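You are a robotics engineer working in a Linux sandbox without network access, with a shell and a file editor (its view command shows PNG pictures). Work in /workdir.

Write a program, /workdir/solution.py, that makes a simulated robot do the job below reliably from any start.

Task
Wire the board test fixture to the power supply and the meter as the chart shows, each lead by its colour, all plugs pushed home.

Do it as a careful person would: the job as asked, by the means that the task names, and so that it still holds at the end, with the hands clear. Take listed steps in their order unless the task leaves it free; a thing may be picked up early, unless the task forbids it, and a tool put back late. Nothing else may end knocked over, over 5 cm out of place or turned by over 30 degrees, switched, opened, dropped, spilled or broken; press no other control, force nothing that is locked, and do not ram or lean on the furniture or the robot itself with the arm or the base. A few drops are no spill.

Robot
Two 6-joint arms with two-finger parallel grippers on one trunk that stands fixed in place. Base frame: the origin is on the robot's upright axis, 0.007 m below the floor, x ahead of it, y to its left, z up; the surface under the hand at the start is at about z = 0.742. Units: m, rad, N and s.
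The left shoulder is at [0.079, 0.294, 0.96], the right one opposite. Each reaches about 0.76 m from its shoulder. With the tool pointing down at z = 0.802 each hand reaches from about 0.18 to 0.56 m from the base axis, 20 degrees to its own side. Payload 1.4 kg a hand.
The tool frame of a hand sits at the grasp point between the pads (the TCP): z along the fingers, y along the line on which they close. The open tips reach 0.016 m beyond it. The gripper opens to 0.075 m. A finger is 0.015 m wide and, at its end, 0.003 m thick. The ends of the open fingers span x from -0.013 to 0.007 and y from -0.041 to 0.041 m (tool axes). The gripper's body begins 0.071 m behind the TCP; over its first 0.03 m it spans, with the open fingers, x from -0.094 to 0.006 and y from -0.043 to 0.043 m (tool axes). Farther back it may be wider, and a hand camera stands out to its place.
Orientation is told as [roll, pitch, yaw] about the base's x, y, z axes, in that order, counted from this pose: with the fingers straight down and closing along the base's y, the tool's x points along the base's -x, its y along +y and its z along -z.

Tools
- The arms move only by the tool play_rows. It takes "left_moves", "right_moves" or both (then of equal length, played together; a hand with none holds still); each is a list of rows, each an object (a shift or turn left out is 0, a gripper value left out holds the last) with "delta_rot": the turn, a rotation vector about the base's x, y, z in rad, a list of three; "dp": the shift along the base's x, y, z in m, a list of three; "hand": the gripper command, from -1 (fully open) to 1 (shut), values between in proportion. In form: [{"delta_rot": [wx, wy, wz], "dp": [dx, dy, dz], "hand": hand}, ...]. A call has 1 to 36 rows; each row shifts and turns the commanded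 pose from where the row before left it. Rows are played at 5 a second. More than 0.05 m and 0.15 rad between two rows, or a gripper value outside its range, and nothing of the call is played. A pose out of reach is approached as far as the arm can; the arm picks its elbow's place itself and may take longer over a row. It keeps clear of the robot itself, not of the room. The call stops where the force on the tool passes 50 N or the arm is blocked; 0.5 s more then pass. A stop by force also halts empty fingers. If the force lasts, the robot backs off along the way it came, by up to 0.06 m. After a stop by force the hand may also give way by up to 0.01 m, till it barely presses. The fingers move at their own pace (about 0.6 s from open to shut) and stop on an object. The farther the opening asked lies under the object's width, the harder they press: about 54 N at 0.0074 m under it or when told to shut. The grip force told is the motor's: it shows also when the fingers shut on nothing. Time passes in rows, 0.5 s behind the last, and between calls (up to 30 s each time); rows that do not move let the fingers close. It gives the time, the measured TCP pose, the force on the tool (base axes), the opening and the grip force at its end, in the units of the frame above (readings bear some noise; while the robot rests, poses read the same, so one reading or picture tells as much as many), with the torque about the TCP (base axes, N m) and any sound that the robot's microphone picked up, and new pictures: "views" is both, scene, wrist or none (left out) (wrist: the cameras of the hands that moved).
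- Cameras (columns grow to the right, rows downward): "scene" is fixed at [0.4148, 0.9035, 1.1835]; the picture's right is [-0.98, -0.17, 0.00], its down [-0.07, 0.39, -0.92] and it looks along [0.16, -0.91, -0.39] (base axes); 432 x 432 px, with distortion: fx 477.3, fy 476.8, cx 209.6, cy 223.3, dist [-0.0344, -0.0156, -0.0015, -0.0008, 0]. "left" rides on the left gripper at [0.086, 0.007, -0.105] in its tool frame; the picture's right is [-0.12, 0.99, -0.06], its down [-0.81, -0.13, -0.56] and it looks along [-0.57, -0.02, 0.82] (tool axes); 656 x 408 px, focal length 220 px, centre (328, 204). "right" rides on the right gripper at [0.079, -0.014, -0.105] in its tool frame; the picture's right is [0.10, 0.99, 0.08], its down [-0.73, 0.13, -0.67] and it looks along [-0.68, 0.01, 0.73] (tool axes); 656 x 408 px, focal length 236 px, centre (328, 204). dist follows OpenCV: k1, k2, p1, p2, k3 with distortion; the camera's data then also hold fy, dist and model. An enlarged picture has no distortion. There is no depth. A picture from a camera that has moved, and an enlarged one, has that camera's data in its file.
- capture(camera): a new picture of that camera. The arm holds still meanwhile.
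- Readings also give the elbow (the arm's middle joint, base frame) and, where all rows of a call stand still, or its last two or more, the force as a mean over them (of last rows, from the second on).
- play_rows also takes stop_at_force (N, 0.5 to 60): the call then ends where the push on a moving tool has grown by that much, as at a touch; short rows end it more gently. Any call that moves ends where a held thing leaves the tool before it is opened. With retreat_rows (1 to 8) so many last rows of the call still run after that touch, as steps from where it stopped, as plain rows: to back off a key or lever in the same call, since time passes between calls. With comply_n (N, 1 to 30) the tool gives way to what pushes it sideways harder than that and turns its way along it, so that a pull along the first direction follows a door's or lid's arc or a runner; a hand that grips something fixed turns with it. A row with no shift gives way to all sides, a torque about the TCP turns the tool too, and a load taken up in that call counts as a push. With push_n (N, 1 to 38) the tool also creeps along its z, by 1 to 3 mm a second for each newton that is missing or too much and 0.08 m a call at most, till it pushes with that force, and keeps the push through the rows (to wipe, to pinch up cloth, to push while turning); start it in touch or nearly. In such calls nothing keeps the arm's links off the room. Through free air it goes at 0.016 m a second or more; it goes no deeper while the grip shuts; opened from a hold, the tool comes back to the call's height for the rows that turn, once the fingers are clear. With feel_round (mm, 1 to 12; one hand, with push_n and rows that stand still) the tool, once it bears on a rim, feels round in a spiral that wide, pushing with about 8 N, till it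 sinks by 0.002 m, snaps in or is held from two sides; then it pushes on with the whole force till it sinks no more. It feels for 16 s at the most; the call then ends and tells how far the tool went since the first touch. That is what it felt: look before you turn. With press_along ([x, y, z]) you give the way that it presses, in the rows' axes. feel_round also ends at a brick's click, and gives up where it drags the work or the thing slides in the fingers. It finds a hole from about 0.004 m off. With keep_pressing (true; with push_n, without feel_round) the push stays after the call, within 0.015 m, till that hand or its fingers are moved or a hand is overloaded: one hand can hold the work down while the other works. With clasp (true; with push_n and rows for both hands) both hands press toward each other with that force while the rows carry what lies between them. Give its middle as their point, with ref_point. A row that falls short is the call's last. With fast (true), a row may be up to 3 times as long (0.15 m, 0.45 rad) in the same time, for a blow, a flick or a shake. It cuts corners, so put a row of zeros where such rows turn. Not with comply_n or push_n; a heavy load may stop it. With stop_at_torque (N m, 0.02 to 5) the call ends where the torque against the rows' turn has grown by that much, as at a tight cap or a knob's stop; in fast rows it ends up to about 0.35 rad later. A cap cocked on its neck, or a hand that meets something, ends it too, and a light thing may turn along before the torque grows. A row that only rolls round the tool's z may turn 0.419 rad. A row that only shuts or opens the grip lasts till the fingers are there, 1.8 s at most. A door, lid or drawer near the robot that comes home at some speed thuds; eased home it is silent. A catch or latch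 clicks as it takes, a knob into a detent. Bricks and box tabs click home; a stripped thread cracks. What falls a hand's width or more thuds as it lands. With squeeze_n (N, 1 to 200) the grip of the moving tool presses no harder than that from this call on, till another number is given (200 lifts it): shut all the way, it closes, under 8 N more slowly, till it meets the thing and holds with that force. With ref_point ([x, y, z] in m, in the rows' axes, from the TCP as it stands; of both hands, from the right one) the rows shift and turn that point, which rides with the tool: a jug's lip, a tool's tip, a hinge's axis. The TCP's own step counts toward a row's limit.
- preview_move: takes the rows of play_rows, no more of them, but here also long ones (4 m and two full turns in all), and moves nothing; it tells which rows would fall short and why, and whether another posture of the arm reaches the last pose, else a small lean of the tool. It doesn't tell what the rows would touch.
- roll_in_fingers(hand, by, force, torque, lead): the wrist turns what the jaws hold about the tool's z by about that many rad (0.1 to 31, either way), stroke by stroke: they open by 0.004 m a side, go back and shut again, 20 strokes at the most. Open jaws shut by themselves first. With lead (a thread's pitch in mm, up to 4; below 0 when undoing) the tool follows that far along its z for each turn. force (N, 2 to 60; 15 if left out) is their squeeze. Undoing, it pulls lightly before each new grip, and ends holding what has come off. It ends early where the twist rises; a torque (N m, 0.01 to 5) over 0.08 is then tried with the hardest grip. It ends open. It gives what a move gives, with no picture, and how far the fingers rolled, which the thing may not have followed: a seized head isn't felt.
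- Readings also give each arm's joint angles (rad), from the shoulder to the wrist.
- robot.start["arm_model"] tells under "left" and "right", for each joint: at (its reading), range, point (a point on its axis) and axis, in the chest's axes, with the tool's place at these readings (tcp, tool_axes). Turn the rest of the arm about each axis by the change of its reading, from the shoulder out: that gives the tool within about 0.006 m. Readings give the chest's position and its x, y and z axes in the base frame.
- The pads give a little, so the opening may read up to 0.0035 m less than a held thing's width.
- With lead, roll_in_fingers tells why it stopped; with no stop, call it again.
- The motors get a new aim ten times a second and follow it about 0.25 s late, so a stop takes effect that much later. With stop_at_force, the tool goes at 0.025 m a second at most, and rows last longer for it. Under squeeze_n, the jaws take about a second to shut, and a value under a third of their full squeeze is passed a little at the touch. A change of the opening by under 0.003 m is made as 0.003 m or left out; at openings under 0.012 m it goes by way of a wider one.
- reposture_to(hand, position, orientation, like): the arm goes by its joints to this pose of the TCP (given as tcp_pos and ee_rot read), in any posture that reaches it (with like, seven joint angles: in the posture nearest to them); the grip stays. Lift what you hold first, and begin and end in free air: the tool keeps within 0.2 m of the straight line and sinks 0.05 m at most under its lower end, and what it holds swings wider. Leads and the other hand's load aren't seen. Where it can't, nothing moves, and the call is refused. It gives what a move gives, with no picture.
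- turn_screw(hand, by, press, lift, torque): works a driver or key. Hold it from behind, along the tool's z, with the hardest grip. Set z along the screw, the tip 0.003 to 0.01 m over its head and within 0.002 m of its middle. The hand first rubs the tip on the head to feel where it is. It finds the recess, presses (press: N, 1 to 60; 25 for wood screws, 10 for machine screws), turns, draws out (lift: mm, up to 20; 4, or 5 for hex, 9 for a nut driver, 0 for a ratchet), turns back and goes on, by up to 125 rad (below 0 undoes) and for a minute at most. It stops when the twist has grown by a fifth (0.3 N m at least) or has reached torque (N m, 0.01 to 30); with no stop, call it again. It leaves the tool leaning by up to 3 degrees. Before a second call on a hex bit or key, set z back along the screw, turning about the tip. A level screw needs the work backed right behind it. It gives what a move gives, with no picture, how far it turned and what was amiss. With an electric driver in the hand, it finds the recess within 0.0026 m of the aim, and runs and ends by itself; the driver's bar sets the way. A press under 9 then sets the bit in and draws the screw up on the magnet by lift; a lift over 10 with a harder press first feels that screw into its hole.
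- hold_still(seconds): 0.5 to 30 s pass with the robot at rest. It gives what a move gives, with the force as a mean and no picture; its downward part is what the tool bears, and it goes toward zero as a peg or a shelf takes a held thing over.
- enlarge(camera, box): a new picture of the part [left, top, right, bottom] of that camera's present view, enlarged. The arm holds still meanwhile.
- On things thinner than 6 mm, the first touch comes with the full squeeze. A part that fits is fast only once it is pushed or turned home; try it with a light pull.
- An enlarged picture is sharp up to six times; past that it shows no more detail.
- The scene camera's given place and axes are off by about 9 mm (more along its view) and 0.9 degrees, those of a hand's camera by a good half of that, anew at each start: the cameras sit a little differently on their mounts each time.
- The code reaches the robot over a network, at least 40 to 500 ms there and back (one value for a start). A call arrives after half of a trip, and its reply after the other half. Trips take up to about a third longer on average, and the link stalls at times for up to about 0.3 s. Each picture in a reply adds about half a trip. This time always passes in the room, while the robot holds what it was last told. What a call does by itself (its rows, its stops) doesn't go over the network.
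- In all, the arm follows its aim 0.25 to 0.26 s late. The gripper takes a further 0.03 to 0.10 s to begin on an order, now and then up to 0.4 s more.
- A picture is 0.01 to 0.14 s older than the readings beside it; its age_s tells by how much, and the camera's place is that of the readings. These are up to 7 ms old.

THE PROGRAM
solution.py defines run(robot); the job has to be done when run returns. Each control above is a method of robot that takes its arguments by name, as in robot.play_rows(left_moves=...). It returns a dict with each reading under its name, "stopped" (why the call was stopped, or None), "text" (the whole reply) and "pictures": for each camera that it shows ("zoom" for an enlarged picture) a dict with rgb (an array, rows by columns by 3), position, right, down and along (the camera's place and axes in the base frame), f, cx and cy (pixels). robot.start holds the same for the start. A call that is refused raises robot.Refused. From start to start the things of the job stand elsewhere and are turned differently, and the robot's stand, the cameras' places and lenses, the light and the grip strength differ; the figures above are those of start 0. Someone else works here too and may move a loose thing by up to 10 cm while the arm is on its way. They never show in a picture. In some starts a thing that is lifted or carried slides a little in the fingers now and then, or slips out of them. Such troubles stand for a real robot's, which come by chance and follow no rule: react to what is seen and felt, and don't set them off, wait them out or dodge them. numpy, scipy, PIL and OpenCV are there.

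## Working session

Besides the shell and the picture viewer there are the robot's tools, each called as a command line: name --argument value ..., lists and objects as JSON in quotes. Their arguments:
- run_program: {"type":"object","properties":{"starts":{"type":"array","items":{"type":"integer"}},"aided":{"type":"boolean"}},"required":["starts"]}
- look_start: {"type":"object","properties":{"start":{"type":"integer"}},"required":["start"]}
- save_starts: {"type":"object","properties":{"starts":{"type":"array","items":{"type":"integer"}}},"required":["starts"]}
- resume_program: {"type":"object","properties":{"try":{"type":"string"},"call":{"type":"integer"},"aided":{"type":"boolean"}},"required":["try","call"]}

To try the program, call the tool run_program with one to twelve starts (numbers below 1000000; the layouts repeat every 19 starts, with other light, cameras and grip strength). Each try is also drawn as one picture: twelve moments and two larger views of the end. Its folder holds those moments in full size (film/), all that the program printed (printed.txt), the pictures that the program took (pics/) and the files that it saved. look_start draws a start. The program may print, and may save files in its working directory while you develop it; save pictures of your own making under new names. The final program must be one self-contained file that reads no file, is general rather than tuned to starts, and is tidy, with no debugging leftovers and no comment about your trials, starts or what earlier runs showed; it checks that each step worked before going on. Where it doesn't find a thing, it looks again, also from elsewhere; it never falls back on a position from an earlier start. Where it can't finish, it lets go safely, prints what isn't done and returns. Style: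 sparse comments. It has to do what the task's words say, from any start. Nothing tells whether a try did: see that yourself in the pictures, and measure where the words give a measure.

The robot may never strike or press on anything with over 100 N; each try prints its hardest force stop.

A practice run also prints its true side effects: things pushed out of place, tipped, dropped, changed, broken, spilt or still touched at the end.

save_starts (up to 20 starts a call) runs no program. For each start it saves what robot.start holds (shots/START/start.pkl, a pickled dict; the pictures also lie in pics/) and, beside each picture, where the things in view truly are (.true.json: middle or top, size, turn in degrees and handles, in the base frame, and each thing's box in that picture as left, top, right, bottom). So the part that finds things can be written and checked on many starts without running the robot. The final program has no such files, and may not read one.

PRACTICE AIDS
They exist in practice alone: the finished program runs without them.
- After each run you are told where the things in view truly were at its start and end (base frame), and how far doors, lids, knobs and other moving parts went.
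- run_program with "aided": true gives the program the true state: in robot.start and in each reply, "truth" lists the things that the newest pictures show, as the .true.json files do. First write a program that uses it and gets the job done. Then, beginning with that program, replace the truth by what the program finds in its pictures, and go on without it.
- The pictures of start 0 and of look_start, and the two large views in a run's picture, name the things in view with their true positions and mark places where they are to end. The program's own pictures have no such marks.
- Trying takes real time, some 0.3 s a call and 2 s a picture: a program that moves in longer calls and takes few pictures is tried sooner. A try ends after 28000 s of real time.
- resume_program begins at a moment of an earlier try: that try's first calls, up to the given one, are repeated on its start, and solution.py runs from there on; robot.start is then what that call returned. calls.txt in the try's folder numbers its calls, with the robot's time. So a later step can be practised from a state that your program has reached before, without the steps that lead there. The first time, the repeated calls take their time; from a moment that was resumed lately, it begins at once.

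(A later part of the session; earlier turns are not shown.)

```bash
cd /workdir; cat src/70_survey.py src/75_find.py
```

```text
# ---------------------------------------------------------------- getting to know the bench

def look_round(rig):
    """Find the three instruments."""
    bench = rig.bench

    def take_in(view):
        for panel in bench.panels.values():
            if panel.place is None:
                panel.place = bench.search(view, panel)
        bench.sightings.append((view, bench.sight(view, 0.045)))
        if bench.sightings[-1][1]:
            bench.adjust()

    for y, yaw, tilt in ((0.3, 12, 10), (0.12, -12, 8)):
        for arm in rig.arms:
            goal = arm.joints(pose(attitude(-arm.sign * yaw * DEG, tilt * DEG), (0.3, -arm.sign * y, 0.98)))
            rig.travel(arm, goal, IDLE)
            take_in(rig.look(arm))
    order = list(bench.panels.values())
    for attempt in range(12):
        missing = [panel for panel in order if panel.place is None]
        if not missing:
            return
        spot = rig.random.uniform((0.25, -0.35), (0.55, 0.35))
        if attempt % 3 < 2 and bench.placed():
            known = bench.placed()[attempt % len(bench.placed())]
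            spot = known.place[:2] + rz(known.place[2])[:2, 0] * 0.18 * (order.index(missing[0]) - order.index(known))
        spot, above = np.r_[spot, bench.z + 0.07], unit(UP + rig.random.normal(0, 0.1 * min(attempt, 4), 3))
        for arm in sorted(rig.arms, key=lambda arm: length(arm.shoulder - spot)):
            if rig.face(arm, spot, (0.24, 0.36), lambda directions, q: directions @ above):
                take_in(rig.look(arm))
                break
    raise Trouble("could not find all three instruments")


def read_chart(rig):
    bench, chart = rig.bench, rig.bench.chart
    row = bench.row()

    def unread():
        """The chart's frame, and points at the sockets whose lines are still to be read."""
        guess = np.r_[apply(row, [0, 0.2, 0])[:2], heading(row[:3, 0]), 1]
        frame = chart.frame(guess if chart.place is None else chart.place, bench.z)
        ends = [(x * k, y, 25) for socket, (x, y) in TERMINALS.items() if socket not in chart.lines for k in (0.8, 2.6)]
        return frame, apply(frame, np.reshape(ends, (-1, 3)) * MM)

    def worth(view):
        points = unread()[1]
        sharp = length(points - view.eye) / view.f < 3.2 * MM
        return (view.shows(points) & sharp & ~screened(view.eye, points, view.balls)).sum()

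    views = [view for view, _ in bench.sightings]
    for attempt in range(16):
        frame, points = unread()
        view = max(views, key=worth, default=None)
        if view and worth(view) >= (8 if chart.place is None else 2):
            views.remove(view)
        else:
            points = points[:8] if attempt % 4 > 1 else points
            arm = sorted(rig.arms, key=lambda arm: length(arm.shoulder - points.mean(axis=0)))[attempt % 2]
            facing = unit(frame[:3, 2] + rig.random.normal(0, 0.03 * attempt, 3))
            if not rig.face(arm, points, (0.3, 0.75), lambda directions, q: directions @ facing):
                continue
            middle = apply(frame, [0, 0.13, 0])
            view = rig.look(arm, middle, length(middle - arm.tool[:3, 3]) / 0.3)
        if chart.locate(view, bench.z, row[:2, 3], heading(row[:3, 0])):
            chart.read(view, bench.z)
            bench.furnish()
        if len(chart.lines) == len(TERMINALS):
            return chart.wiring()
    raise Trouble("could not read the chart")


def calibrate(rig, arm, count):
    """Look at the instruments from postures that differ as much as they can."""
    bench = rig.bench
    panels = sorted(bench.placed(), key=lambda panel: length(panel.place[:2] - arm.shoulder[:2]))
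    rig.make_way(rig.other(arm), np.array([np.r_[panel.place[:2], 0.92, 0.1] for panel in panels[:2]]), 0.1)
    for i in range(count):
        taken = np.array([view.q for view, seen in bench.sightings if view.arm is arm and seen] + [arm.q])

        def liking(directions, q):
            return length((q[:, None] - taken) * [1.5, 1, 1, 1, 1.5, 0.7]).min(axis=1) - 10 * (directions[:, 2] < 0.6)

        panel = panels[i % 2]
        corners = apply(panel.frame(bench), panel.size * [[0.4, 0.4, 0], [-0.4, 0.4, 0], [0.4, -0.4, 0], [-0.4, -0.4, 0]])
        if rig.face(arm, corners + 8 * MM * UP, (0.19, 0.3), liking):
            view = rig.look(arm)
            bench.sightings.append((view, bench.sight(view, 0.025)))
        if i in (2, count - 1):
            arm.find_tips([view for view, _ in bench.sightings if view.arm is arm])
            bench.adjust()
            bench.furnish()


def survey(rig):
    """Map the bench and calibrate the arms. Returns the wiring that the chart shows."""
    bench, space = rig.bench, rig.space
    for side in (-1, 0, 1):
        space.put(("unseen", side), pose(rz(side * np.pi / 2)), (0.55 - 0.07 * abs(side), -1, 0), (1, 1, 2))
    look_round(rig)
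    wiring = read_chart(rig)
    for side in (-1, 0, 1):
        del space.blocks["unseen", side]
    bench.find_table(0.03)
    space.floor = bench.z + 0.07
    for arm in rig.arms:
        calibrate(rig, arm, 8)
    bench.find_table(0.003)
    space.floor = bench.z
    return wiring
# ---------------------------------------------------------------- finding plugs

def spreads(shift, twist):
    """A pose's uncertainty from mm and degrees."""
    return np.r_[np.ones(3) * shift * MM, np.ones(3) * twist * DEG]


def close_up(rig, arm, T):
    middle = apply(T, [0, 0, -0.01])
    return rig.look(arm, middle, length(middle - arm.true_camera(arm.q)[:3, 3]) / 0.045)


def colour_maps(bench, view, centre, reach, dot):
    """The table round a point from above: its points, where it lies open to the view, and each lead's colour on it."""
    steps = np.arange(-reach, reach, dot)
    points = np.dstack(np.meshgrid(centre[0] + steps, centre[1] + steps, bench.z + 4 * MM))
    plane, size = pose(np.eye(3) * dot, points[0, 0]), (len(steps),) * 2
    rgb, valid = view.flatten(blur(view.rgb, 0.6), plane, size)
    hidden, body = (cv2.resize(np.float32(space.hides(view.eye, points[1::3, 1::3])), size) > 0.3 for space in (bench.space, BODY))
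    robot = body | (view.flatten(view.unhidden(), plane, size)[0] == 0)
    valid &= (blur(np.float32(robot), 5 * MM / dot) < 0.05) & (bench.inside(points) > -0.025)
    bare = valid & ~hidden & (bench.inside(points) > 0)
    usual = np.median(rgb[bare] if bare.sum() > 100 else rgb.reshape(-1, 3), axis=0)
    table = cv2.medianBlur(np.uint8(np.where(bare[..., None], rgb, usual)), 2 * int(0.03 / dot) + 1)
    r, g, b = np.moveaxis(np.log((np.float32(rgb) + 8) / (np.float32(table) + 8)), -1, 0)

    def ramp(x, low, high):
        return np.clip((x - low) / (high - low), 0, 1) * valid

    return points, bare, {
        "red": ramp(r - g, 0.2, 0.5),
        "yellow": ramp(g - b, 0.15, 0.45) * ramp(g - r, -0.35, -0.2),
        "white": ramp(b - r, 0.08, 0.25) * ramp(b, 0.15, 0.5) * (rgb[..., 2] < 1.4 * rgb[..., 0]),
        "black": ramp(b - r, 0.08, 0.28) * ramp(-r, 0.25, 0.6),
    }


def likely_plugs(bench, view, centre, colour):
    """Scores and poses of what looks like a plug of that colour in the view."""
    points, bare, maps = colour_maps(bench, view, centre, 0.3, 1.5 * MM)
    x, y = np.meshgrid(*[np.arange(-21, 22) * 1.5] * 2)
    angles, scores = np.arange(0, 360, 10) * DEG, []
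    for angle in angles:
        u, v = x * np.cos(angle) + y * np.sin(angle), abs(y * np.cos(angle) - x * np.sin(angle))
        zones = ((1.0, (abs(u) < 13) & (v < 5)), (0.25, (abs(u + 20) < 6) & (v < 1.5)),
                 (-0.5, (abs(u) < 13) & (abs(v - 11) < 2)), (-0.4, (abs(u + 20) < 4) & (abs(v - 6.5) < 2)),
                 (-0.15, (abs(u - 18) < 3) & (v < 6)), (-0.3, (abs(u - 27) < 3) & (v < 6)))
        scores.append(cv2.filter2D(maps[colour], -1, sum(weight * zone / zone.sum() for weight, zone in zones)))
    best = np.max(scores, axis=0) * (unit(view.eye - points)[..., 2] > 0.4) - 0.25 * ~bare
    found = []
    while best.max() > 0.5 and len(found) < 8:
        column, row = cv2.minMaxLoc(best)[3]
        angle = angles[np.argmax([score[row, column] for score in scores])]
        ray = points[row, column] + np.outer(np.arange(0, 0.15, MM), unit(view.eye - points[row, column]))
        place = ray[np.flatnonzero(ray[:, 2] < bench.ground(ray) + 5 * MM)[-1]]
        found.append((best.max(), lying(place, angle)))
        cv2.circle(best, (column, row), 6, 0, -1)
    return found


def lying(middle, yaw):
    """The pose of a plug that lies flat."""
    return pose(rz(yaw) @ ry(np.pi / 2) @ rz(np.pi), middle) @ pose(p=-MIDDLE)


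def turned(T, R):
    """A plug's pose, turned about the middle of its body."""
    return T @ pose(R, MIDDLE) @ pose(p=-MIDDLE)


def credit(plug, views, T, shown):
    """How well the views show what is in sight of a plug."""
    return shown @ [0.65, 0.2, 0.15]


def conviction(plug, views, T, shown):
    """How surely the views show a whole plug."""
    axis = apply(T, np.outer(np.linspace(-0.035, 0.01, 10), UP))
    exposed = min(1, 0.2 + max(view.sees(axis).mean() for view in views))
    return (np.prod((shown + 0.1) ** [0.6, 0.2, 0.2]) - 0.1) * exposed * max(plug.purity(view, T) for view in views)


def best_fit(views, guesses, spread, plays=None, rate=credit):
    """The plug, pose and rating that come out best from guesses of plug, pose and handicap."""
    fits = []
    for plug, guess, handicap in guesses:
        T, shown = plug.fit(views, guess, spread, plays)
        fits.append((plug, T, rate(plug, views, T, shown) - handicap, guess, shown))
    best = max(fits, key=lambda fit: fit[2])
    note("best", best[0], views, best[3], best[1], best[4])
    return best[:3]


def loose_ends(plug):
    """The kinds of plug that may lie about on this one's lead."""
    return [plug] if plug.kind == plug.mate.kind or plug.mate.standing else [plug, plug.mate]


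def candidates(bench, view, centre, plug):
    """Ratings and poses of what may be a plug of this one's lead."""
    rated = []
    for score, guess in likely_plugs(bench, view, centre, plug.colour):
        fits = [(end, [view], *end.fit([view], turned(guess, rx(flip)), spreads(3, 6)))
                for end in loose_ends(plug) for flip in (0, np.pi)]
        rated.append((score * max(conviction(*fit) for fit in fits), guess))
    return rated


def recognise(rig, arm, plug, guess, least):
    """Look closely and from two sides at what may be a plug. Returns which end it is, its pose and the views, or None."""
    def rate(end, views, T, shown):
        return conviction(end, views, T, shown) - 25 * max(rig.bench.z - 3 * MM - apply(T, end.parts[0])[:, 2].min(), 0)

    def liking(directions, q):
        return 0.4 * directions[:, 2] - abs(directions @ first - 0.75) - (directions @ last > 0.8) * (len(views) > 1)

    rolls = np.array([0, 45] if plug.kind == "banana" else [0, 45, 90, -45]) * DEG
    spread, plays = spreads(np.array([2, 3, 3]), np.array([8, 6, 12])), [1.5 * MM] * 2
    views = [close_up(rig, arm, guess)]
    guesses = [(end, turned(guess, rx(flip) @ rz(roll)), 0.05 * bool(roll))
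               for end in loose_ends(plug) for flip in (0, np.pi) for roll in rolls]
    end, T, score = best_fit(views, guesses, spread, None, conviction)
    if 0.2 < score < 0.6:
        guesses = [(end, turned(T, ry(pitch * DEG) @ rx(flip) @ rz(roll)), 0.03 * bool(pitch))
                   for pitch in range(-60, 61, 30) for flip in (0, np.pi) for roll in rolls]
        end, T, score = best_fit(views, guesses, 1.5 * spread, None, conviction)
    if score < least - 0.05:
        return None
    guess, first = T, unit(views[0].eye - T[:3, 3])
    points = apply(T, np.outer([-0.035, -0.02, -0.005, 0.01], UP)) + 4 * MM * UP
    for _ in range(2):
        last = unit(views[-1].eye - guess[:3, 3])
        if not rig.face(arm, points, (0.19, 0.28), liking, 0.75):
            break
        views[1:] = [close_up(rig, arm, guess)]
        guesses = [(end, turned(guess, rz(roll)), 0.02 * bool(roll)) for end in loose_ends(plug) for roll in rolls]
        guesses += [(end, shifted(guess, first * rise), 0.03) for rise in (-0.01, 0.01, 0.02, 0.03)]
        end, T, score = best_fit(views, guesses, spread, plays, rate)
        if score < 0.6:
            across = unit(np.cross(first @ guess[:3, :3], UP))
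            guesses = [(end, shifted(turned(guess, turn(across * tip * DEG)), first * rise), 0.03)
                       for tip in range(-80, 81, 20) for rise in (-0.008, 0.004, 0.016, 0.028, 0.04)]
            end, T, score = best_fit(views, guesses + [(end, T, 0)], 1.5 * spread, plays, rate)
            guesses = [(end, turned(T, rz(roll)), 0.02 * bool(roll)) for end in loose_ends(plug) for roll in rolls]
            end, T, score = best_fit(views, guesses, spread, plays, rate)
        if score > least:
            break
    rise = apply(T, end.parts[0])[:, 2].min() - rig.bench.ground(apply(T, MIDDLE))
    if abs(T[2, :2]).max() > np.cos(7 * DEG) and abs(rise) < 0.013:
        T = shifted(T, first * (np.clip(rise, -MM, MM) - rise) / first[2])
    taken = any(other.standing and length((other.T - T)[:3, 3]) < 8 * MM for other in rig.bench.plugs)
    return (end, T, views) if score > least and not taken else None


def open_cells(rig):
    """Points all over the table and the instruments."""
    cells = apply(rig.bench.row(), [(x, y, 0) for x in np.arange(-0.6, 0.6, 0.03) for y in np.arange(-0.3, 0.27, 0.03)])
    cells[:, 2] = rig.bench.ground(cells) + 0.01
    return cells[(rig.bench.inside(cells) > 0) & (rig.space.distance(cells) > 3 * MM)]


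def overlook(rig, cells, centre, slant=UP):
    """A picture from above of the cells round one of them."""
    patch = cells[length(cells - centre) < 0.11]
    for arm in sorted(rig.arms, key=lambda arm: length(arm.shoulder - centre)):
        rig.make_way(rig.other(arm), np.array([np.r_[centre + 0.15 * UP, 0.12]]))
        if rig.face(arm, patch, (0.27, 0.42), lambda directions, q: directions @ slant - 0.05 * abs(q[:, 5]), 0.85):
            break
    return rig.look(arm, patch.mean(axis=0), length(centre - arm.true_camera(arm.q)[:3, 3]) / 0.22)


def glimpse(rig, plugs):
    """Note roughly where each lead's plugs lie."""
    cells = open_cells(rig)
    centres = [cells[np.argmin(length(cells - apply(rig.bench.row(), [x, 0, 0])))] for x in (-0.33, 0.33)]
    views = [(overlook(rig, cells, centre), centre) for centre in centres]
    views += [(view, min(centres, key=lambda centre: length(centre - view.eye))) for view, _ in rig.bench.sightings[:2]]
    for plug in plugs:
        found = [(score, T) for view, centre in views for score, T in candidates(rig.bench, view, centre, plug)
                 if rig.space.distance(apply(T, MIDDLE), floor=False) > 0.01]
        plug.T = plug.mate.T = max(found, key=lambda guess: guess[0], default=(0, rig.bench.row()))[1]


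def find(rig, plug, weary):
    """Search the table for a plug, outward from where it was last. Notes its pose and returns close views of it.

    If weary of the plug found before, one like it at the lead's other end comes first.
    """
    bench, cells = rig.bench, open_cells(rig)
    if plug.mate.standing:
        cells = cells[length(cells - plug.mate.T[:3, 3]) < LEAD + 0.15]
    searched, start, refuted = np.zeros(len(cells)), apply(plug.T, MIDDLE), []
    for attempt in range(12):
        i = np.argmin(length(cells - start) + 0.35 * searched)
        centre, again = cells[i], searched[i] >= 1
        view = overlook(rig, cells, centre, unit(UP + rig.random.normal(0, 0.4, 3) * again))
        arm = view.arm
        searched += 0.4 * (length(cells - centre) < 0.06)
        searched += view.sees(cells) & ~rig.space.hides(view.eye, cells) & (length(cells - centre) < 0.28)
        for panel in bench.placed():
            if view.sees(apply(panel.frame(bench), np.pad(panel.patches.reshape(-1, 2), ((0, 0), (0, 1))))).mean() > 0.7:
                bench.follow(view, panel, np.mean(list(panel.sockets.values()), axis=0))
        guesses = candidates(bench, view, centre, plug) + [(0.41, plug.T)] * (weary and plug.seen and attempt == 0)
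        guesses = [(score - (weary and not plug.mate.standing and length(apply(T, MIDDLE) - start) < 0.012), T)
                   for score, T in guesses if score > (0.2 if again else 0.4)]
        for _, T in sorted(guesses, key=lambda guess: -guess[0])[:4]:
            if sum(length(apply(T, MIDDLE) - place) < 7 * MM for place in refuted) <= again:
                refuted.append(apply(T, MIDDLE))
                if length(arm.q - view.q) > 0.05:
                    rig.travel(arm, view.q)
                found = recognise(rig, arm, plug, T, 0.42 if again else 0.5)
                if found:
                    end, end.T, views = found
                    end.seen = True
                    if not end.mate.seen:
                        end.mate.T = end.T
                    if end is plug:
                        return views
    raise Trouble("could not find the plug")
```

```bash
cd /workdir; cat src/80_plan.py src/85_hands.py
```

```text
# ---------------------------------------------------------------- choosing grips

PAD = np.array([(x, z) for z in range(-10, 17) for x in np.linspace(z - 21, 6, 20)]) * MM
# How far behind the front face a grip's cover ends: two hands fit on the body with a gap between them.
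COVER = {"front": 9.5 * MM, "rear": 13.5 * MM}
OTHER_END = {"front": "rear", "rear": "front"}
ROLLS = np.arange(4) * 90 * DEG
STANDOFF = 50 * MM
GAPE = 18 * MM


def hold_for(end, angle, roll, cover=None, depth=None):
    """A plug's pose in the tool's frame, its axis turned by the angle from the fingers' toward the camera."""
    along, across = np.array([np.sin(angle), np.cos(angle)]), np.array([np.cos(angle), -np.sin(angle)])
    w = PAD @ across
    middle = 10 * MM * across[1] if depth is None else w.min() + depth if angle > 0 else w.max() - depth
    band = PAD[abs(w - middle) < 7 * MM] @ along
    x, z = along * ((band.max() if end == "rear" else band.min()) + (cover or COVER[end])) + across * middle
    return pose(ry(angle) @ rz(roll), (x, 0, z))


def cover_of(arm):
    x, y, z = apply(inverse(arm.hold), np.insert(PAD, 1, arm.hold[1, 3], axis=1)).T
    band = z[np.hypot(x, y) < np.hypot(x, y).min() + 7 * MM]
    return -(band.max() if arm.end == "rear" else band.min())


def contact(plug, hold):
    """The area of a pad that lies on the plug's body, in square mm."""
    x, y, z = np.moveaxis(apply(inverse(hold), np.insert(PAD, 1, 0, axis=1)), -1, 0)
    breadth = plug.size[:2].sum() - span(plug, hold)
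    on = (np.hypot(x, y) < breadth / 2 - MM) & (z < -MM) & (z > MM - plug.size[2])
    return on @ (27 - PAD[:, 1] / MM) / 20


def span(plug, hold):
    """The plug's size between the pads."""
    return plug.size[int(abs(hold[1, 1]) > abs(hold[1, 0]))]


def fingertips(tools, opening):
    return apply(tools, [(x * MM, y * (opening + 5 * MM), 16 * MM) for x in (-5, 6) for y in (-0.5, 0.5)])


def backed(hold, end, distance):
    """Where the plug is in the tool's frame when the open hand has drawn back from it and from its cord."""
    way = UP + hold[:3, 2] * (1 if end == "rear" else -1)
    return shifted(hold, distance * unit([1, 0, 0.6] if end == "rear" and hold[2, 2] > 0.7 else way))


def raised(tool, height):
    return shifted(tool, height * unit(2 * UP - tool[:3, 2]))


def squared(hold):
    """The hold once the pads have centred the plug and rolled it flat against them."""
    roll = np.round(np.arctan2(hold[1, 0], hold[1, 1]) / ROLLS[1]) * ROLLS[1]
    return pose(ry(np.arctan2(hold[0, 2], hold[2, 2])) @ rz(roll), hold[:3, 3] * [1, 0, 1])


def wound_up(arm, q, hold):
    """The postures that the arm is told to take as it pushes a plug in."""
    return q + np.outer([0, 8, 16, 24, 32], arm.winding(q, hold[:3, 3]))


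def insertion(rig, arm, plug, hold):
    """The cost and the pose in its socket of the best way to push a plug in with this hold, or None."""
    home = plug.T if plug.standing else rig.bench.seat(plug)
    seats = home @ pose(rz(np.arange(0, 360, 360 if plug.standing else 10 if plug.kind == "banana" else 180) * DEG))
    tools = seats @ inverse(hold)
    low, high = arm.solve(np.array([tools, shifted(tools, 0.04 * UP)]))
    ease = np.minimum(arm.ease(low), arm.ease(high))
    eyes = apply(tools, arm.mount[:3, 3])
    costs = (0.08 / np.clip(ease, 0.01, 0.4) + 0.2 * unit(eyes - home[:3, 3]) @ rig.bench.seat(plug)[:3, 1]
             + 0.3 * abs(low[:, 4] - np.pi / 2) + 0.5 * rig.space.hides(home[:3, 3] + 2 * MM * UP, eyes))
    for i in sorted(np.flatnonzero(ease > 0.06), key=lambda i: costs[i]):
        wound = wound_up(arm, low[i], hold)
        strain = length((wound[-1] - low[i])[3:])
        if (strain < 0.5 and arm.ease(wound).min() > 0.03 and arm.leeway(wound).min() > 4 * MM
                and rig.fits(arm, low[i], span(plug, hold) + 8 * MM) and rig.room(arm, high[i], 0.02) > 8 * MM):
            return costs[i] + strain + 9 * strain ** 2, seats[i]
    return None


def sweep(arm, plug, hold, end):
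    """A hand's balls in the plug's frame as it opens and draws back, the wider the farther they are from the plug."""
    balls = np.array([carried(inverse(backed(hold, end, back * STANDOFF)), arm.hand(span(plug, hold) + wider * GAPE, True))
                      for back, wider in ((0, 0), (0, 1), (0.25, 1), (0.6, 1), (1, 1))])
    balls[..., 3] += 0.07 * np.maximum(length(balls[..., :3] + 0.01 * UP) - 0.02, 0)
    return balls


def compatible(a, b):
    return all(min(apart(a[0], j), apart(i, b[0])) > MM for i, j in zip(a, b))


def rear_grips(rig, arm, plug):
    """Cost, angle and roll of the grips with which an arm can push a plug in."""
    return [(way[0], angle, roll + half) for angle in np.array([6, 14, 22, 30, 38]) * DEG for roll in ROLLS[:2]
            for way in [insertion(rig, arm, plug, hold_for("rear", angle, roll))] if way for half in (0, np.pi)]


def front_grips(rig, arm, plug):
    """Cost, angle and roll of the grips from which an arm can pass a plug on to be pushed in."""
    kinds = ((0.6, 100), (0.6, 135), (0.55, 180), (0.5, -160), (0.5, -135), (0.55, -105))
    return [(cost + plan[0], angle * DEG, roll + half) for cost, angle in kinds for roll in ROLLS[:2]
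            for plan in [meeting(rig, arm, plug, hold_for("front", angle * DEG, roll), "rear")] if plan for half in (0, np.pi)]


def meeting(rig, giver, plug, given, end, cover=None, rounds=3):
    """How the other hand can take that end of a plug: the grip's cost, both postures and the hold, or None."""
    taker, random, loops = rig.other(giver), rig.random, rig.bench.loops()
    giving = sweep(giver, plug, given, OTHER_END[end])
    grips = [(cost, hold, backed(hold, end, STANDOFF)) for cost, angle, roll in plug.grips[taker, end]
             for hold in [hold_for(end, angle, roll, cover)] if compatible(giving, sweep(taker, plug, hold, end))]
    if not grips:
        return None
    grip_costs, holds, waits = map(np.array, zip(*grips))
    goal = rig.bench.seat(plug)[:2, 3]
    way = (plug.mate.T[:2, 3] - 0.15 * rig.bench.row()[:2, 1] if plug.mate.standing else plug.T[:2, 3]) - goal
    near = np.r_[goal + way * min(0.9, 0.24 / (length(way) + MM)), rig.bench.z + 0.11 + 0.07 * plug.mate.standing]

    def rough_costs(poses, kinds):
        places, q, tools = poses[:, :3, 3], giver.joints(poses @ inverse(given)), poses @ inverse(holds)[kinds]
        ease = np.array([giver.ease(q), taker.ease(taker.joints(tools))])
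        from_above = unit(apply(tools, taker.mount[:3, 3]) - places)[:, 2]
        return (8 * length(places - near) + 0.15 * length(np.nan_to_num(q) - giver.q) + 0.4 * np.maximum(-poses[:, 2, 2], 0)
                + 2.5 * grip_costs[kinds] - 0.4 * from_above + (0.1 / np.clip(ease, 0.05, 0.6) - 10 * np.minimum(ease, 0)).sum(axis=0))

    def postures(poses, kinds):
        return (giver.solve(poses @ inverse(np.array([[given], [backed(given, OTHER_END[end], STANDOFF)]]))),
                taker.solve(poses @ inverse(np.array([holds[kinds], waits[kinds]]))))

    def lack_of_room(poses, kinds):
        (a, b), places = postures(poses, kinds), poses[:, :3, 3]
        spare = [plug.slack(poses), rig.bench.inside(places) - 0.07, rig.space.distance(places) - 0.05,
                 apart(carried(poses, plug.balls), loops) - 0.01]
        for arm, q, others in ((giver, a, taker.links(np.nan_to_num(b[0]))), (taker, b, giver.links(np.nan_to_num(a[0])))):
            spare += [*0.1 * (arm.ease(q) - 0.14), *rig.room(arm, np.nan_to_num(q), 0.03, others=others) - ROOM,
                      *apart(arm.balls(np.nan_to_num(q)), loops)]
        return np.maximum(np.negative(spare), 0).sum(axis=0)

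    count, draw = 3000 * rounds, random.uniform
    places = np.c_[near[:2] + random.normal(0, 0.11, (count, 2)), rig.bench.z + draw(0.07, 0.28, count)]
    R = attitude(heading(places - giver.shoulder) + draw(-2.4, 2.4, count), draw(-1.4, 1.7, count), draw(-1.4, 1.4, count))
    poses = pose(R @ given[:3, :3], places)
    poses = np.repeat(poses[(giver.ease(giver.joints(poses @ inverse(given))) > 0.1) & (plug.slack(poses) > 0)], 6, axis=0)
    kinds, best = random.integers(len(grips), size=len(poses)), []
    for i in range(rounds if len(poses) else 0):
        costs = rough_costs(poses, kinds)
        chosen = np.argsort(costs + random.normal(0, 0.5, len(costs)))[:80]
        lack = lack_of_room(poses[chosen], kinds[chosen])
        best += zip(costs[chosen] + 40 * lack + 0.5 * (lack > 0), lack, poses[chosen], kinds[chosen])
        best.sort(key=lambda option: option[0])
        poses, kinds = (np.repeat(column, 80, axis=0) for column in list(zip(*best[:12]))[2:])
        twists = Rotation.from_rotvec(random.normal(0, 0.18, (len(poses), 3))).as_matrix()
        poses = pose(twists @ poses[:, :3, :3], poses[:, :3, 3] + random.normal(0, 0.02, (len(poses), 3)))
        kinds = np.where(random.random(len(kinds)) < 0.6, kinds, random.integers(len(grips), size=len(kinds)))
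    for _, lack, T, kind in best:
        if not lack:
            a, b = postures(T[None], [kind])
            return grip_costs[kind] + 2 * length(T[:3, 3] - near), a[0, 0], b[1, 0], holds[kind]
    return None


def litter(bench, plug, views):
    """Points beside a lying plug at which the views show something else."""
    middle, taken, free = apply(plug.T, MIDDLE), False, False
    for view in views:
        own = plug.fit([view], plug.T, spreads(2, 1))[0]
        view.T = shifted(view.T, middle - apply(own, MIDDLE))
        points, bare, maps = colour_maps(bench, view, middle, 0.036, 1.5 * MM)
        bare &= ~screened(view.eye, points, carried(plug.T, plug.balls * [1, 1, 1, 1.35]))
        taken |= bare & (sum(maps.values()) > 0.5)
        free |= bare & (sum(maps.values()) < 0.3)
    return points[taken & ~free]


def ways_to_grip(rig, plug, things, skew):
    """Cost, arm, end, hold and opening of grips on a lying plug, with the hand turned off square by the skew."""
    ground = min(rig.bench.ground(apply(plug.T, MIDDLE)), apply(plug.T, plug.parts[0])[:, 2].min())
    for end, roll, lean in itertools.product(COVER, ROLLS, np.arange(-24, 25, 12) * DEG):
        depth = plug.size[int(abs(np.sin(roll)) > 0.5)] / 2
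        holds = np.array([hold_for(end, a, roll, None, depth if abs(np.sin(a)) > 0.7 else None)
                          for a in np.arange(-175, 180, 10) * DEG])
        pivot, width = pose(p=apply(plug.T, -(5 if end == "front" else 20) * MM * UP)), span(plug, holds[0])
        tools = pivot @ pose(rz(skew)) @ inverse(pivot) @ plug.T @ inverse(holds @ pose(rz(lean)))
        holds, tools = holds[tools[:, 2, 2] < -0.5], tools[tools[:, 2, 2] < -0.5]
        slight = np.array([max(1 - contact(plug, hold) / (12 * (depth / MM - 1)), 0) for hold in holds])
        for arm, (gape, narrow) in itertools.product(rig.arms, ((16 * MM, 0), (10 * MM, 0.2), (6 * MM, 0.5))):
            opening = width + gape + 0.015 * abs(skew)
            lift = np.maximum(ground - fingertips(tools, opening)[..., 2].min(axis=1) - MM, 0)
            x, y, z = np.moveaxis(apply(inverse(tools), things), -1, 0)
            crowd = ((x < 8 * MM) & (x > z - 23 * MM) & (abs(y) < opening / 2 + 4 * MM)).sum(axis=1)
            ease = arm.ease(arm.joints(tools))
            costs = (narrow + 0.3 * np.sqrt(crowd) + 1.5 * abs(lean) + 5 * abs(skew) + 200 * lift + 5 * slight ** 2
                     + 0.06 / np.clip(ease, 0.01, 0.4) + 1.5 * (1 + tools[:, 2, 2]))
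            for i in np.flatnonzero((ease > 0.06) & (lift < 3 * MM) & (slight < 0.6)):
                yield costs[i], arm, end, inverse(shifted(tools[i], lift[i] * UP)) @ plug.T, opening


def choose_grip(rig, plug, views, whim):
    """The arm, end, hold and opening with which to pick a plug up; whim is how much chance has a say."""
    things, dead_end = litter(rig.bench, plug, views), 5.0
    options = [option for skew in (0, 10, -10, 22, -22) for option in ways_to_grip(rig, plug, things, skew * DEG)]
    onward = {(rig.other(arm), OTHER_END[end]): min(grips, default=[dead_end])[0] for (arm, end), grips in plug.grips.items()}
    hopes = [cost + onward[arm, end] + rig.random.normal(0, whim) for cost, arm, end, _, _ in options]
    best, least, tried = None, np.inf, set()
    for i in np.argsort(hopes):
        _, arm, end, hold, opening = options[i]
        if hopes[i] > least - 0.1 or len(tried) > 14:
            break
        key, tool = (arm, end, (squared(hold)[:3, :3].round(1) + 0).tobytes()), plug.T @ inverse(hold)
        if key in tried or rig.space.clearance(carried(tool, arm.hand(opening)[:21])) < 0:
            continue
        q = arm.solve(np.array([raised(tool, height) for height in (4 * MM, 0.04)]))
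        if arm.ease(q).min() > 0.06 and rig.fits(arm, q[0], opening) and rig.room(arm, q[1], opening) > 4 * MM:
            tried.add(key)
            plan = meeting(rig, arm, plug, squared(hold), OTHER_END[end])
            total = hopes[i] - onward[arm, end] + (plan[0] if plan else dead_end)
            if total < least:
                best, least = options[i][1:], total
    if best is None:
        raise Trouble("no hand can get at the plug")
    return best
# ---------------------------------------------------------------- picking up and handing over

def gripping(arm, plug, hold):
    return -2.8 * MM < arm.opening - span(plug, hold) < 0.8 * MM


def shift_between(A, B):
    """How far the plug's ends lie apart in two poses."""
    return length(apply(A, ENDS) - apply(B, ENDS)).max()


def refit(view, plug, T, spread, tool, trust=0.0):
    """A held plug's pose, allowing that it may have slid or swung between the fingers of that tool.

    One picture tells its distance poorly, so that may change only as much as it moves across the picture, plus the trust.
    """
    slides = [pose(p=slide * MM * UP) for slide in (0, -6, 6)]
    _, best, score = best_fit([view], [(plug, T @ slide, 0.04 * bool(i)) for i, slide in enumerate(slides)], spread)
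    if score < 0.5:
        pivot = tool @ pose(p=0.01 * UP)
        guesses = [(plug, pivot @ pose(ry(swing)) @ inverse(pivot) @ T, 0.15 * abs(swing)) for swing in np.arange(-60, 61, 15) * DEG]
        guesses += [(plug, shifted(T, aside), 0.05) for aside in ring(3 * spread[:3].min(), 0)[::6] @ view.T[:3, :3].T]
        _, moved, _ = best_fit([view], guesses, 1.5 * spread)
        _, moved, better = best_fit([view], [(plug, moved @ slide, 0) for slide in slides], spread)
        if better > max(score + 0.15, 0.5) + 0.15 * length(gap(T, moved)[3:]):
            best, score = moved, better
    ray, moves = unit(T[:3, 3] - view.eye), apply(best, ENDS) - apply(T, ENDS)
    farther, limit = (moves @ ray).mean(), 0.7 * length(np.cross(moves, ray)).mean() + trust
    return shifted(best, ray * (np.clip(farther, -limit, limit) - farther)) if score > 0.3 else T


def inspect(rig, arm):
    """See how the plug sits in the fingers."""
    if not gripping(arm, arm.plug, arm.hold):
        raise Trouble("the plug has slipped out of the fingers")
    T, closing = arm.tool @ arm.hold, abs(arm.hold[1, :3])
    T = refit(close_up(rig, arm, T), arm.plug, T, spreads(2.5 - 1.7 * closing, 1.2 + 5 * closing), arm.tool)
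    arm.hold = inverse(arm.tool) @ T


def grasp(rig, plug, arm, end, hold, opening):
    def look_again(doubt):
        upright = abs(plug.T[2, :3])
        spread = spreads(doubt * (1 - 0.7 * upright), 1 + 2 * upright)
        views = [close_up(rig, arm, plug.T)]
        _, T, score = best_fit(views, [(plug, plug.T, 0)], spread)
        if score < 0.6:
            guesses = [(plug, shifted(plug.T, aside), 0.08) for aside in ring(3 * doubt * MM, 0)[::4]]
            _, T, score = best_fit(views, guesses + [(plug, T, 0)], spread)
        if score < 0.4:
            raise Trouble("the plug is no longer where it was")
        plug.T = T
        return T @ inverse(hold)

    tool = plug.T @ inverse(hold)
    above = arm.solve(raised(tool, 0.04))
    rig.make_way(rig.other(arm), arm.balls(above))
    rig.travel(arm, above, opening)
    rig.glide(arm, raised(tool, 0.018), 2)
    tool = look_again(3)
    ground = apply(plug.T, plug.parts[0])[:, 2].min()
    # Touching the table with the fingertips gives the deepest grip, and the plug's true height.
    touch = fingertips(tool, opening)[:, 2].min() < ground + 1.5 * MM and ground < rig.bench.ground(plug.T[:3, 3]) + 3 * MM
    rig.glide(arm, shifted(tool, -2.5 * MM * touch * UP), pace=0.1)
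    plug.T = shifted(plug.T, touch * np.clip((arm.tool - tool)[2, 3], -2 * MM, 2 * MM) * UP)
    tool = look_again(1.5)
    if length((tool - arm.tool)[:3, 3] @ tool[:3, :3] * [1, 0.5, 1]) > 1.3 * MM:
        rig.settle(arm, shifted(tool, 2 * MM * touch * UP), 0.01 * UP, MM)
        rig.glide(arm, shifted(tool, -MM * touch * UP), 0.6)
    rig.grip(arm, 0)
    say("grip", arm.opening)
    if not gripping(arm, plug, hold):
        raise Trouble("the fingers did not close on the plug")
    arm.plug, arm.hold, arm.end = plug, squared(hold), end


def hoist(rig, arm):
    """Lift a lead that is plugged in at its other end clear of the table, so that it can't catch on a corner."""
    plug, count, draw = arm.plug, 3000, rig.random.uniform
    anchor, here = plug.mate.T[:3, 3], (arm.tool @ arm.hold)[:3, 3]
    best = unit(UP - 0.6 * rig.bench.row()[:3, 1] + 0.4 * unit(here - anchor))
    ways = unit(best + rig.random.normal(0, 0.25, (count, 3)))
    R = attitude(heading(anchor - arm.shoulder) + draw(-2.4, 2.4, count), draw(-1.2, 1.4, count), draw(-1.2, 1.2, count))
    q = arm.joints(pose(R @ arm.hold[:3, :3], anchor + ways * (LEAD - 0.025)) @ inverse(arm.hold))
    q = q[np.argsort(0.15 * length(q - arm.q) - 3 * ways @ best)]
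    q = q[arm.ease(q) > 0.12][:60]
    for goal in q[rig.room(arm, q) > ROOM + 5 * MM][:1] if len(q) else ():
        rig.make_way(rig.other(arm), arm.balls(goal))
        rig.travel(arm, goal)


def hand_over(rig, giver):
    """The other hand takes the plug by its free end."""
    taker, plug, end = rig.other(giver), giver.plug, OTHER_END[giver.end]
    for _ in range(3):
        cover = cover_of(giver) + COVER[end] - COVER[giver.end]
        cover = min(cover, COVER[end]) if end == "front" else max(cover, COVER[end])
        plan, planned = abs(cover - COVER[end]) < 5 * MM and meeting(rig, giver, plug, giver.hold, end, cover, 9), giver.hold
        if not plan:
            raise Trouble("the other hand can't take the plug")
        _, offer, wait, hold = plan
        rig.make_way(taker, giver.balls(offer))
        rig.travel(giver, offer)
        rig.glide(giver, giver.true_tool(offer))
        rig.travel(taker, wait, span(plug, hold) + GAPE)
        inspect(rig, giver)
        if shift_between(planned, giver.hold) < 3 * MM:
            break
    T = giver.tool @ giver.hold
    with contextlib.suppress(Trouble):
        for back, shake, doubt in ((22 * MM, 2, 3), (0, 1.3, 1.5)):
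            rig.glide(taker, T @ inverse(backed(hold, end, back)), shake)
            T = refit(close_up(rig, taker, T), plug, T, spreads(doubt, doubt), giver.tool, 0.2 * doubt * MM)
        if shift_between(taker.tool @ hold, T) > 1.2 * MM:
            rig.glide(taker, T @ inverse(hold))
        if shift_between(taker.tool @ hold, T) < 5 * MM:
            rig.grip(taker, 0)
    say("take", taker.opening)
    taker.hold, taker.end = hold, end
    keeper = taker if gripping(taker, plug, hold) else giver
    leaver = rig.other(keeper)
    keeper.plug, leaver.plug = plug, None
    rig.grip(leaver, span(plug, leaver.hold) + GAPE)
    with contextlib.suppress(Trouble):
        rig.glide(leaver, leaver.tool @ leaver.hold @ inverse(backed(leaver.hold, leaver.end, STANDOFF)), 0, 0.25)
    inspect(rig, keeper)


def lay_down(rig, arm):
    """Put the held plug on a free part of the table."""
    bench, plug, count, draw = rig.bench, arm.plug, 4000, rig.random.uniform
    here = arm.tool[:3, 3]
    places = np.c_[here[:2] + rig.random.normal(0, 0.12, (count, 2)), np.full(count, bench.z + 0.012)]
    tools = pose(attitude(heading(places - arm.shoulder) + draw(-1.5, 1.5, count), draw(-0.5, 0.7, count)), places)
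    low = np.vstack([apply(arm.hold, np.vstack(plug.parts)[::5]), np.insert(PAD[-20:], 1, 0, axis=1)])
    tools[:, 2, 3] += bench.z + 2 * MM - apply(tools, low)[..., 2].min(axis=1)
    free = np.min([rig.space.distance(places, floor=False), bench.inside(places) - 0.03, places[:, 0] - 0.22], axis=0)
    for other in bench.plugs:
        if other is not plug:
            free = np.minimum(free, length(places - other.T[:3, 3]) + 0.02)
    ease = arm.ease(arm.joints(tools))
    toward = ((tools @ arm.hold)[:, :3, 2] * unit(arm.shoulder - places)).sum(axis=1)
    costs = length(places - here) - 8 * np.minimum(free, 0.07) - 0.2 * np.minimum(ease, 0.4) - 0.05 * toward
    for i in np.argsort(costs):
        if free[i] > 0.02 and ease[i] > 0.12 and plug.slack(tools[i]) > 0.02:
            q = arm.solve(np.array([raised(tools[i], height) for height in (0, 0.04)]))
            if arm.ease(q).min() > 0.08 and rig.fits(arm, q[0], 0.03) and rig.room(arm, q[1], 0.03) > 0.01:
                rig.make_way(rig.other(arm), arm.balls(q[1]))
                rig.travel(arm, q[1])
                rig.glide(arm, tools[i])
                return


def let_go(rig):
    """Lay down what is held, open both hands and draw them back."""
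    for arm in sorted(rig.arms, key=lambda arm: bool(arm.plug)):
        if arm.plug:
            if arm.opening > 2 * MM and not arm.plug.standing:
                with contextlib.suppress(Trouble):
                    lay_down(rig, arm)
            arm.plug.T, arm.plug = arm.tool @ arm.hold, None
        if rig.reply[arm.side + "_grip_force"] > 3:
            rig.grip(arm, max(arm.opening + 0.01, IDLE))
        with contextlib.suppress(Trouble):
            if rig.room(arm, arm.q, others=rig.obstacles(arm)) < 0.01:
                rig.withdraw(arm, 0.07)
```

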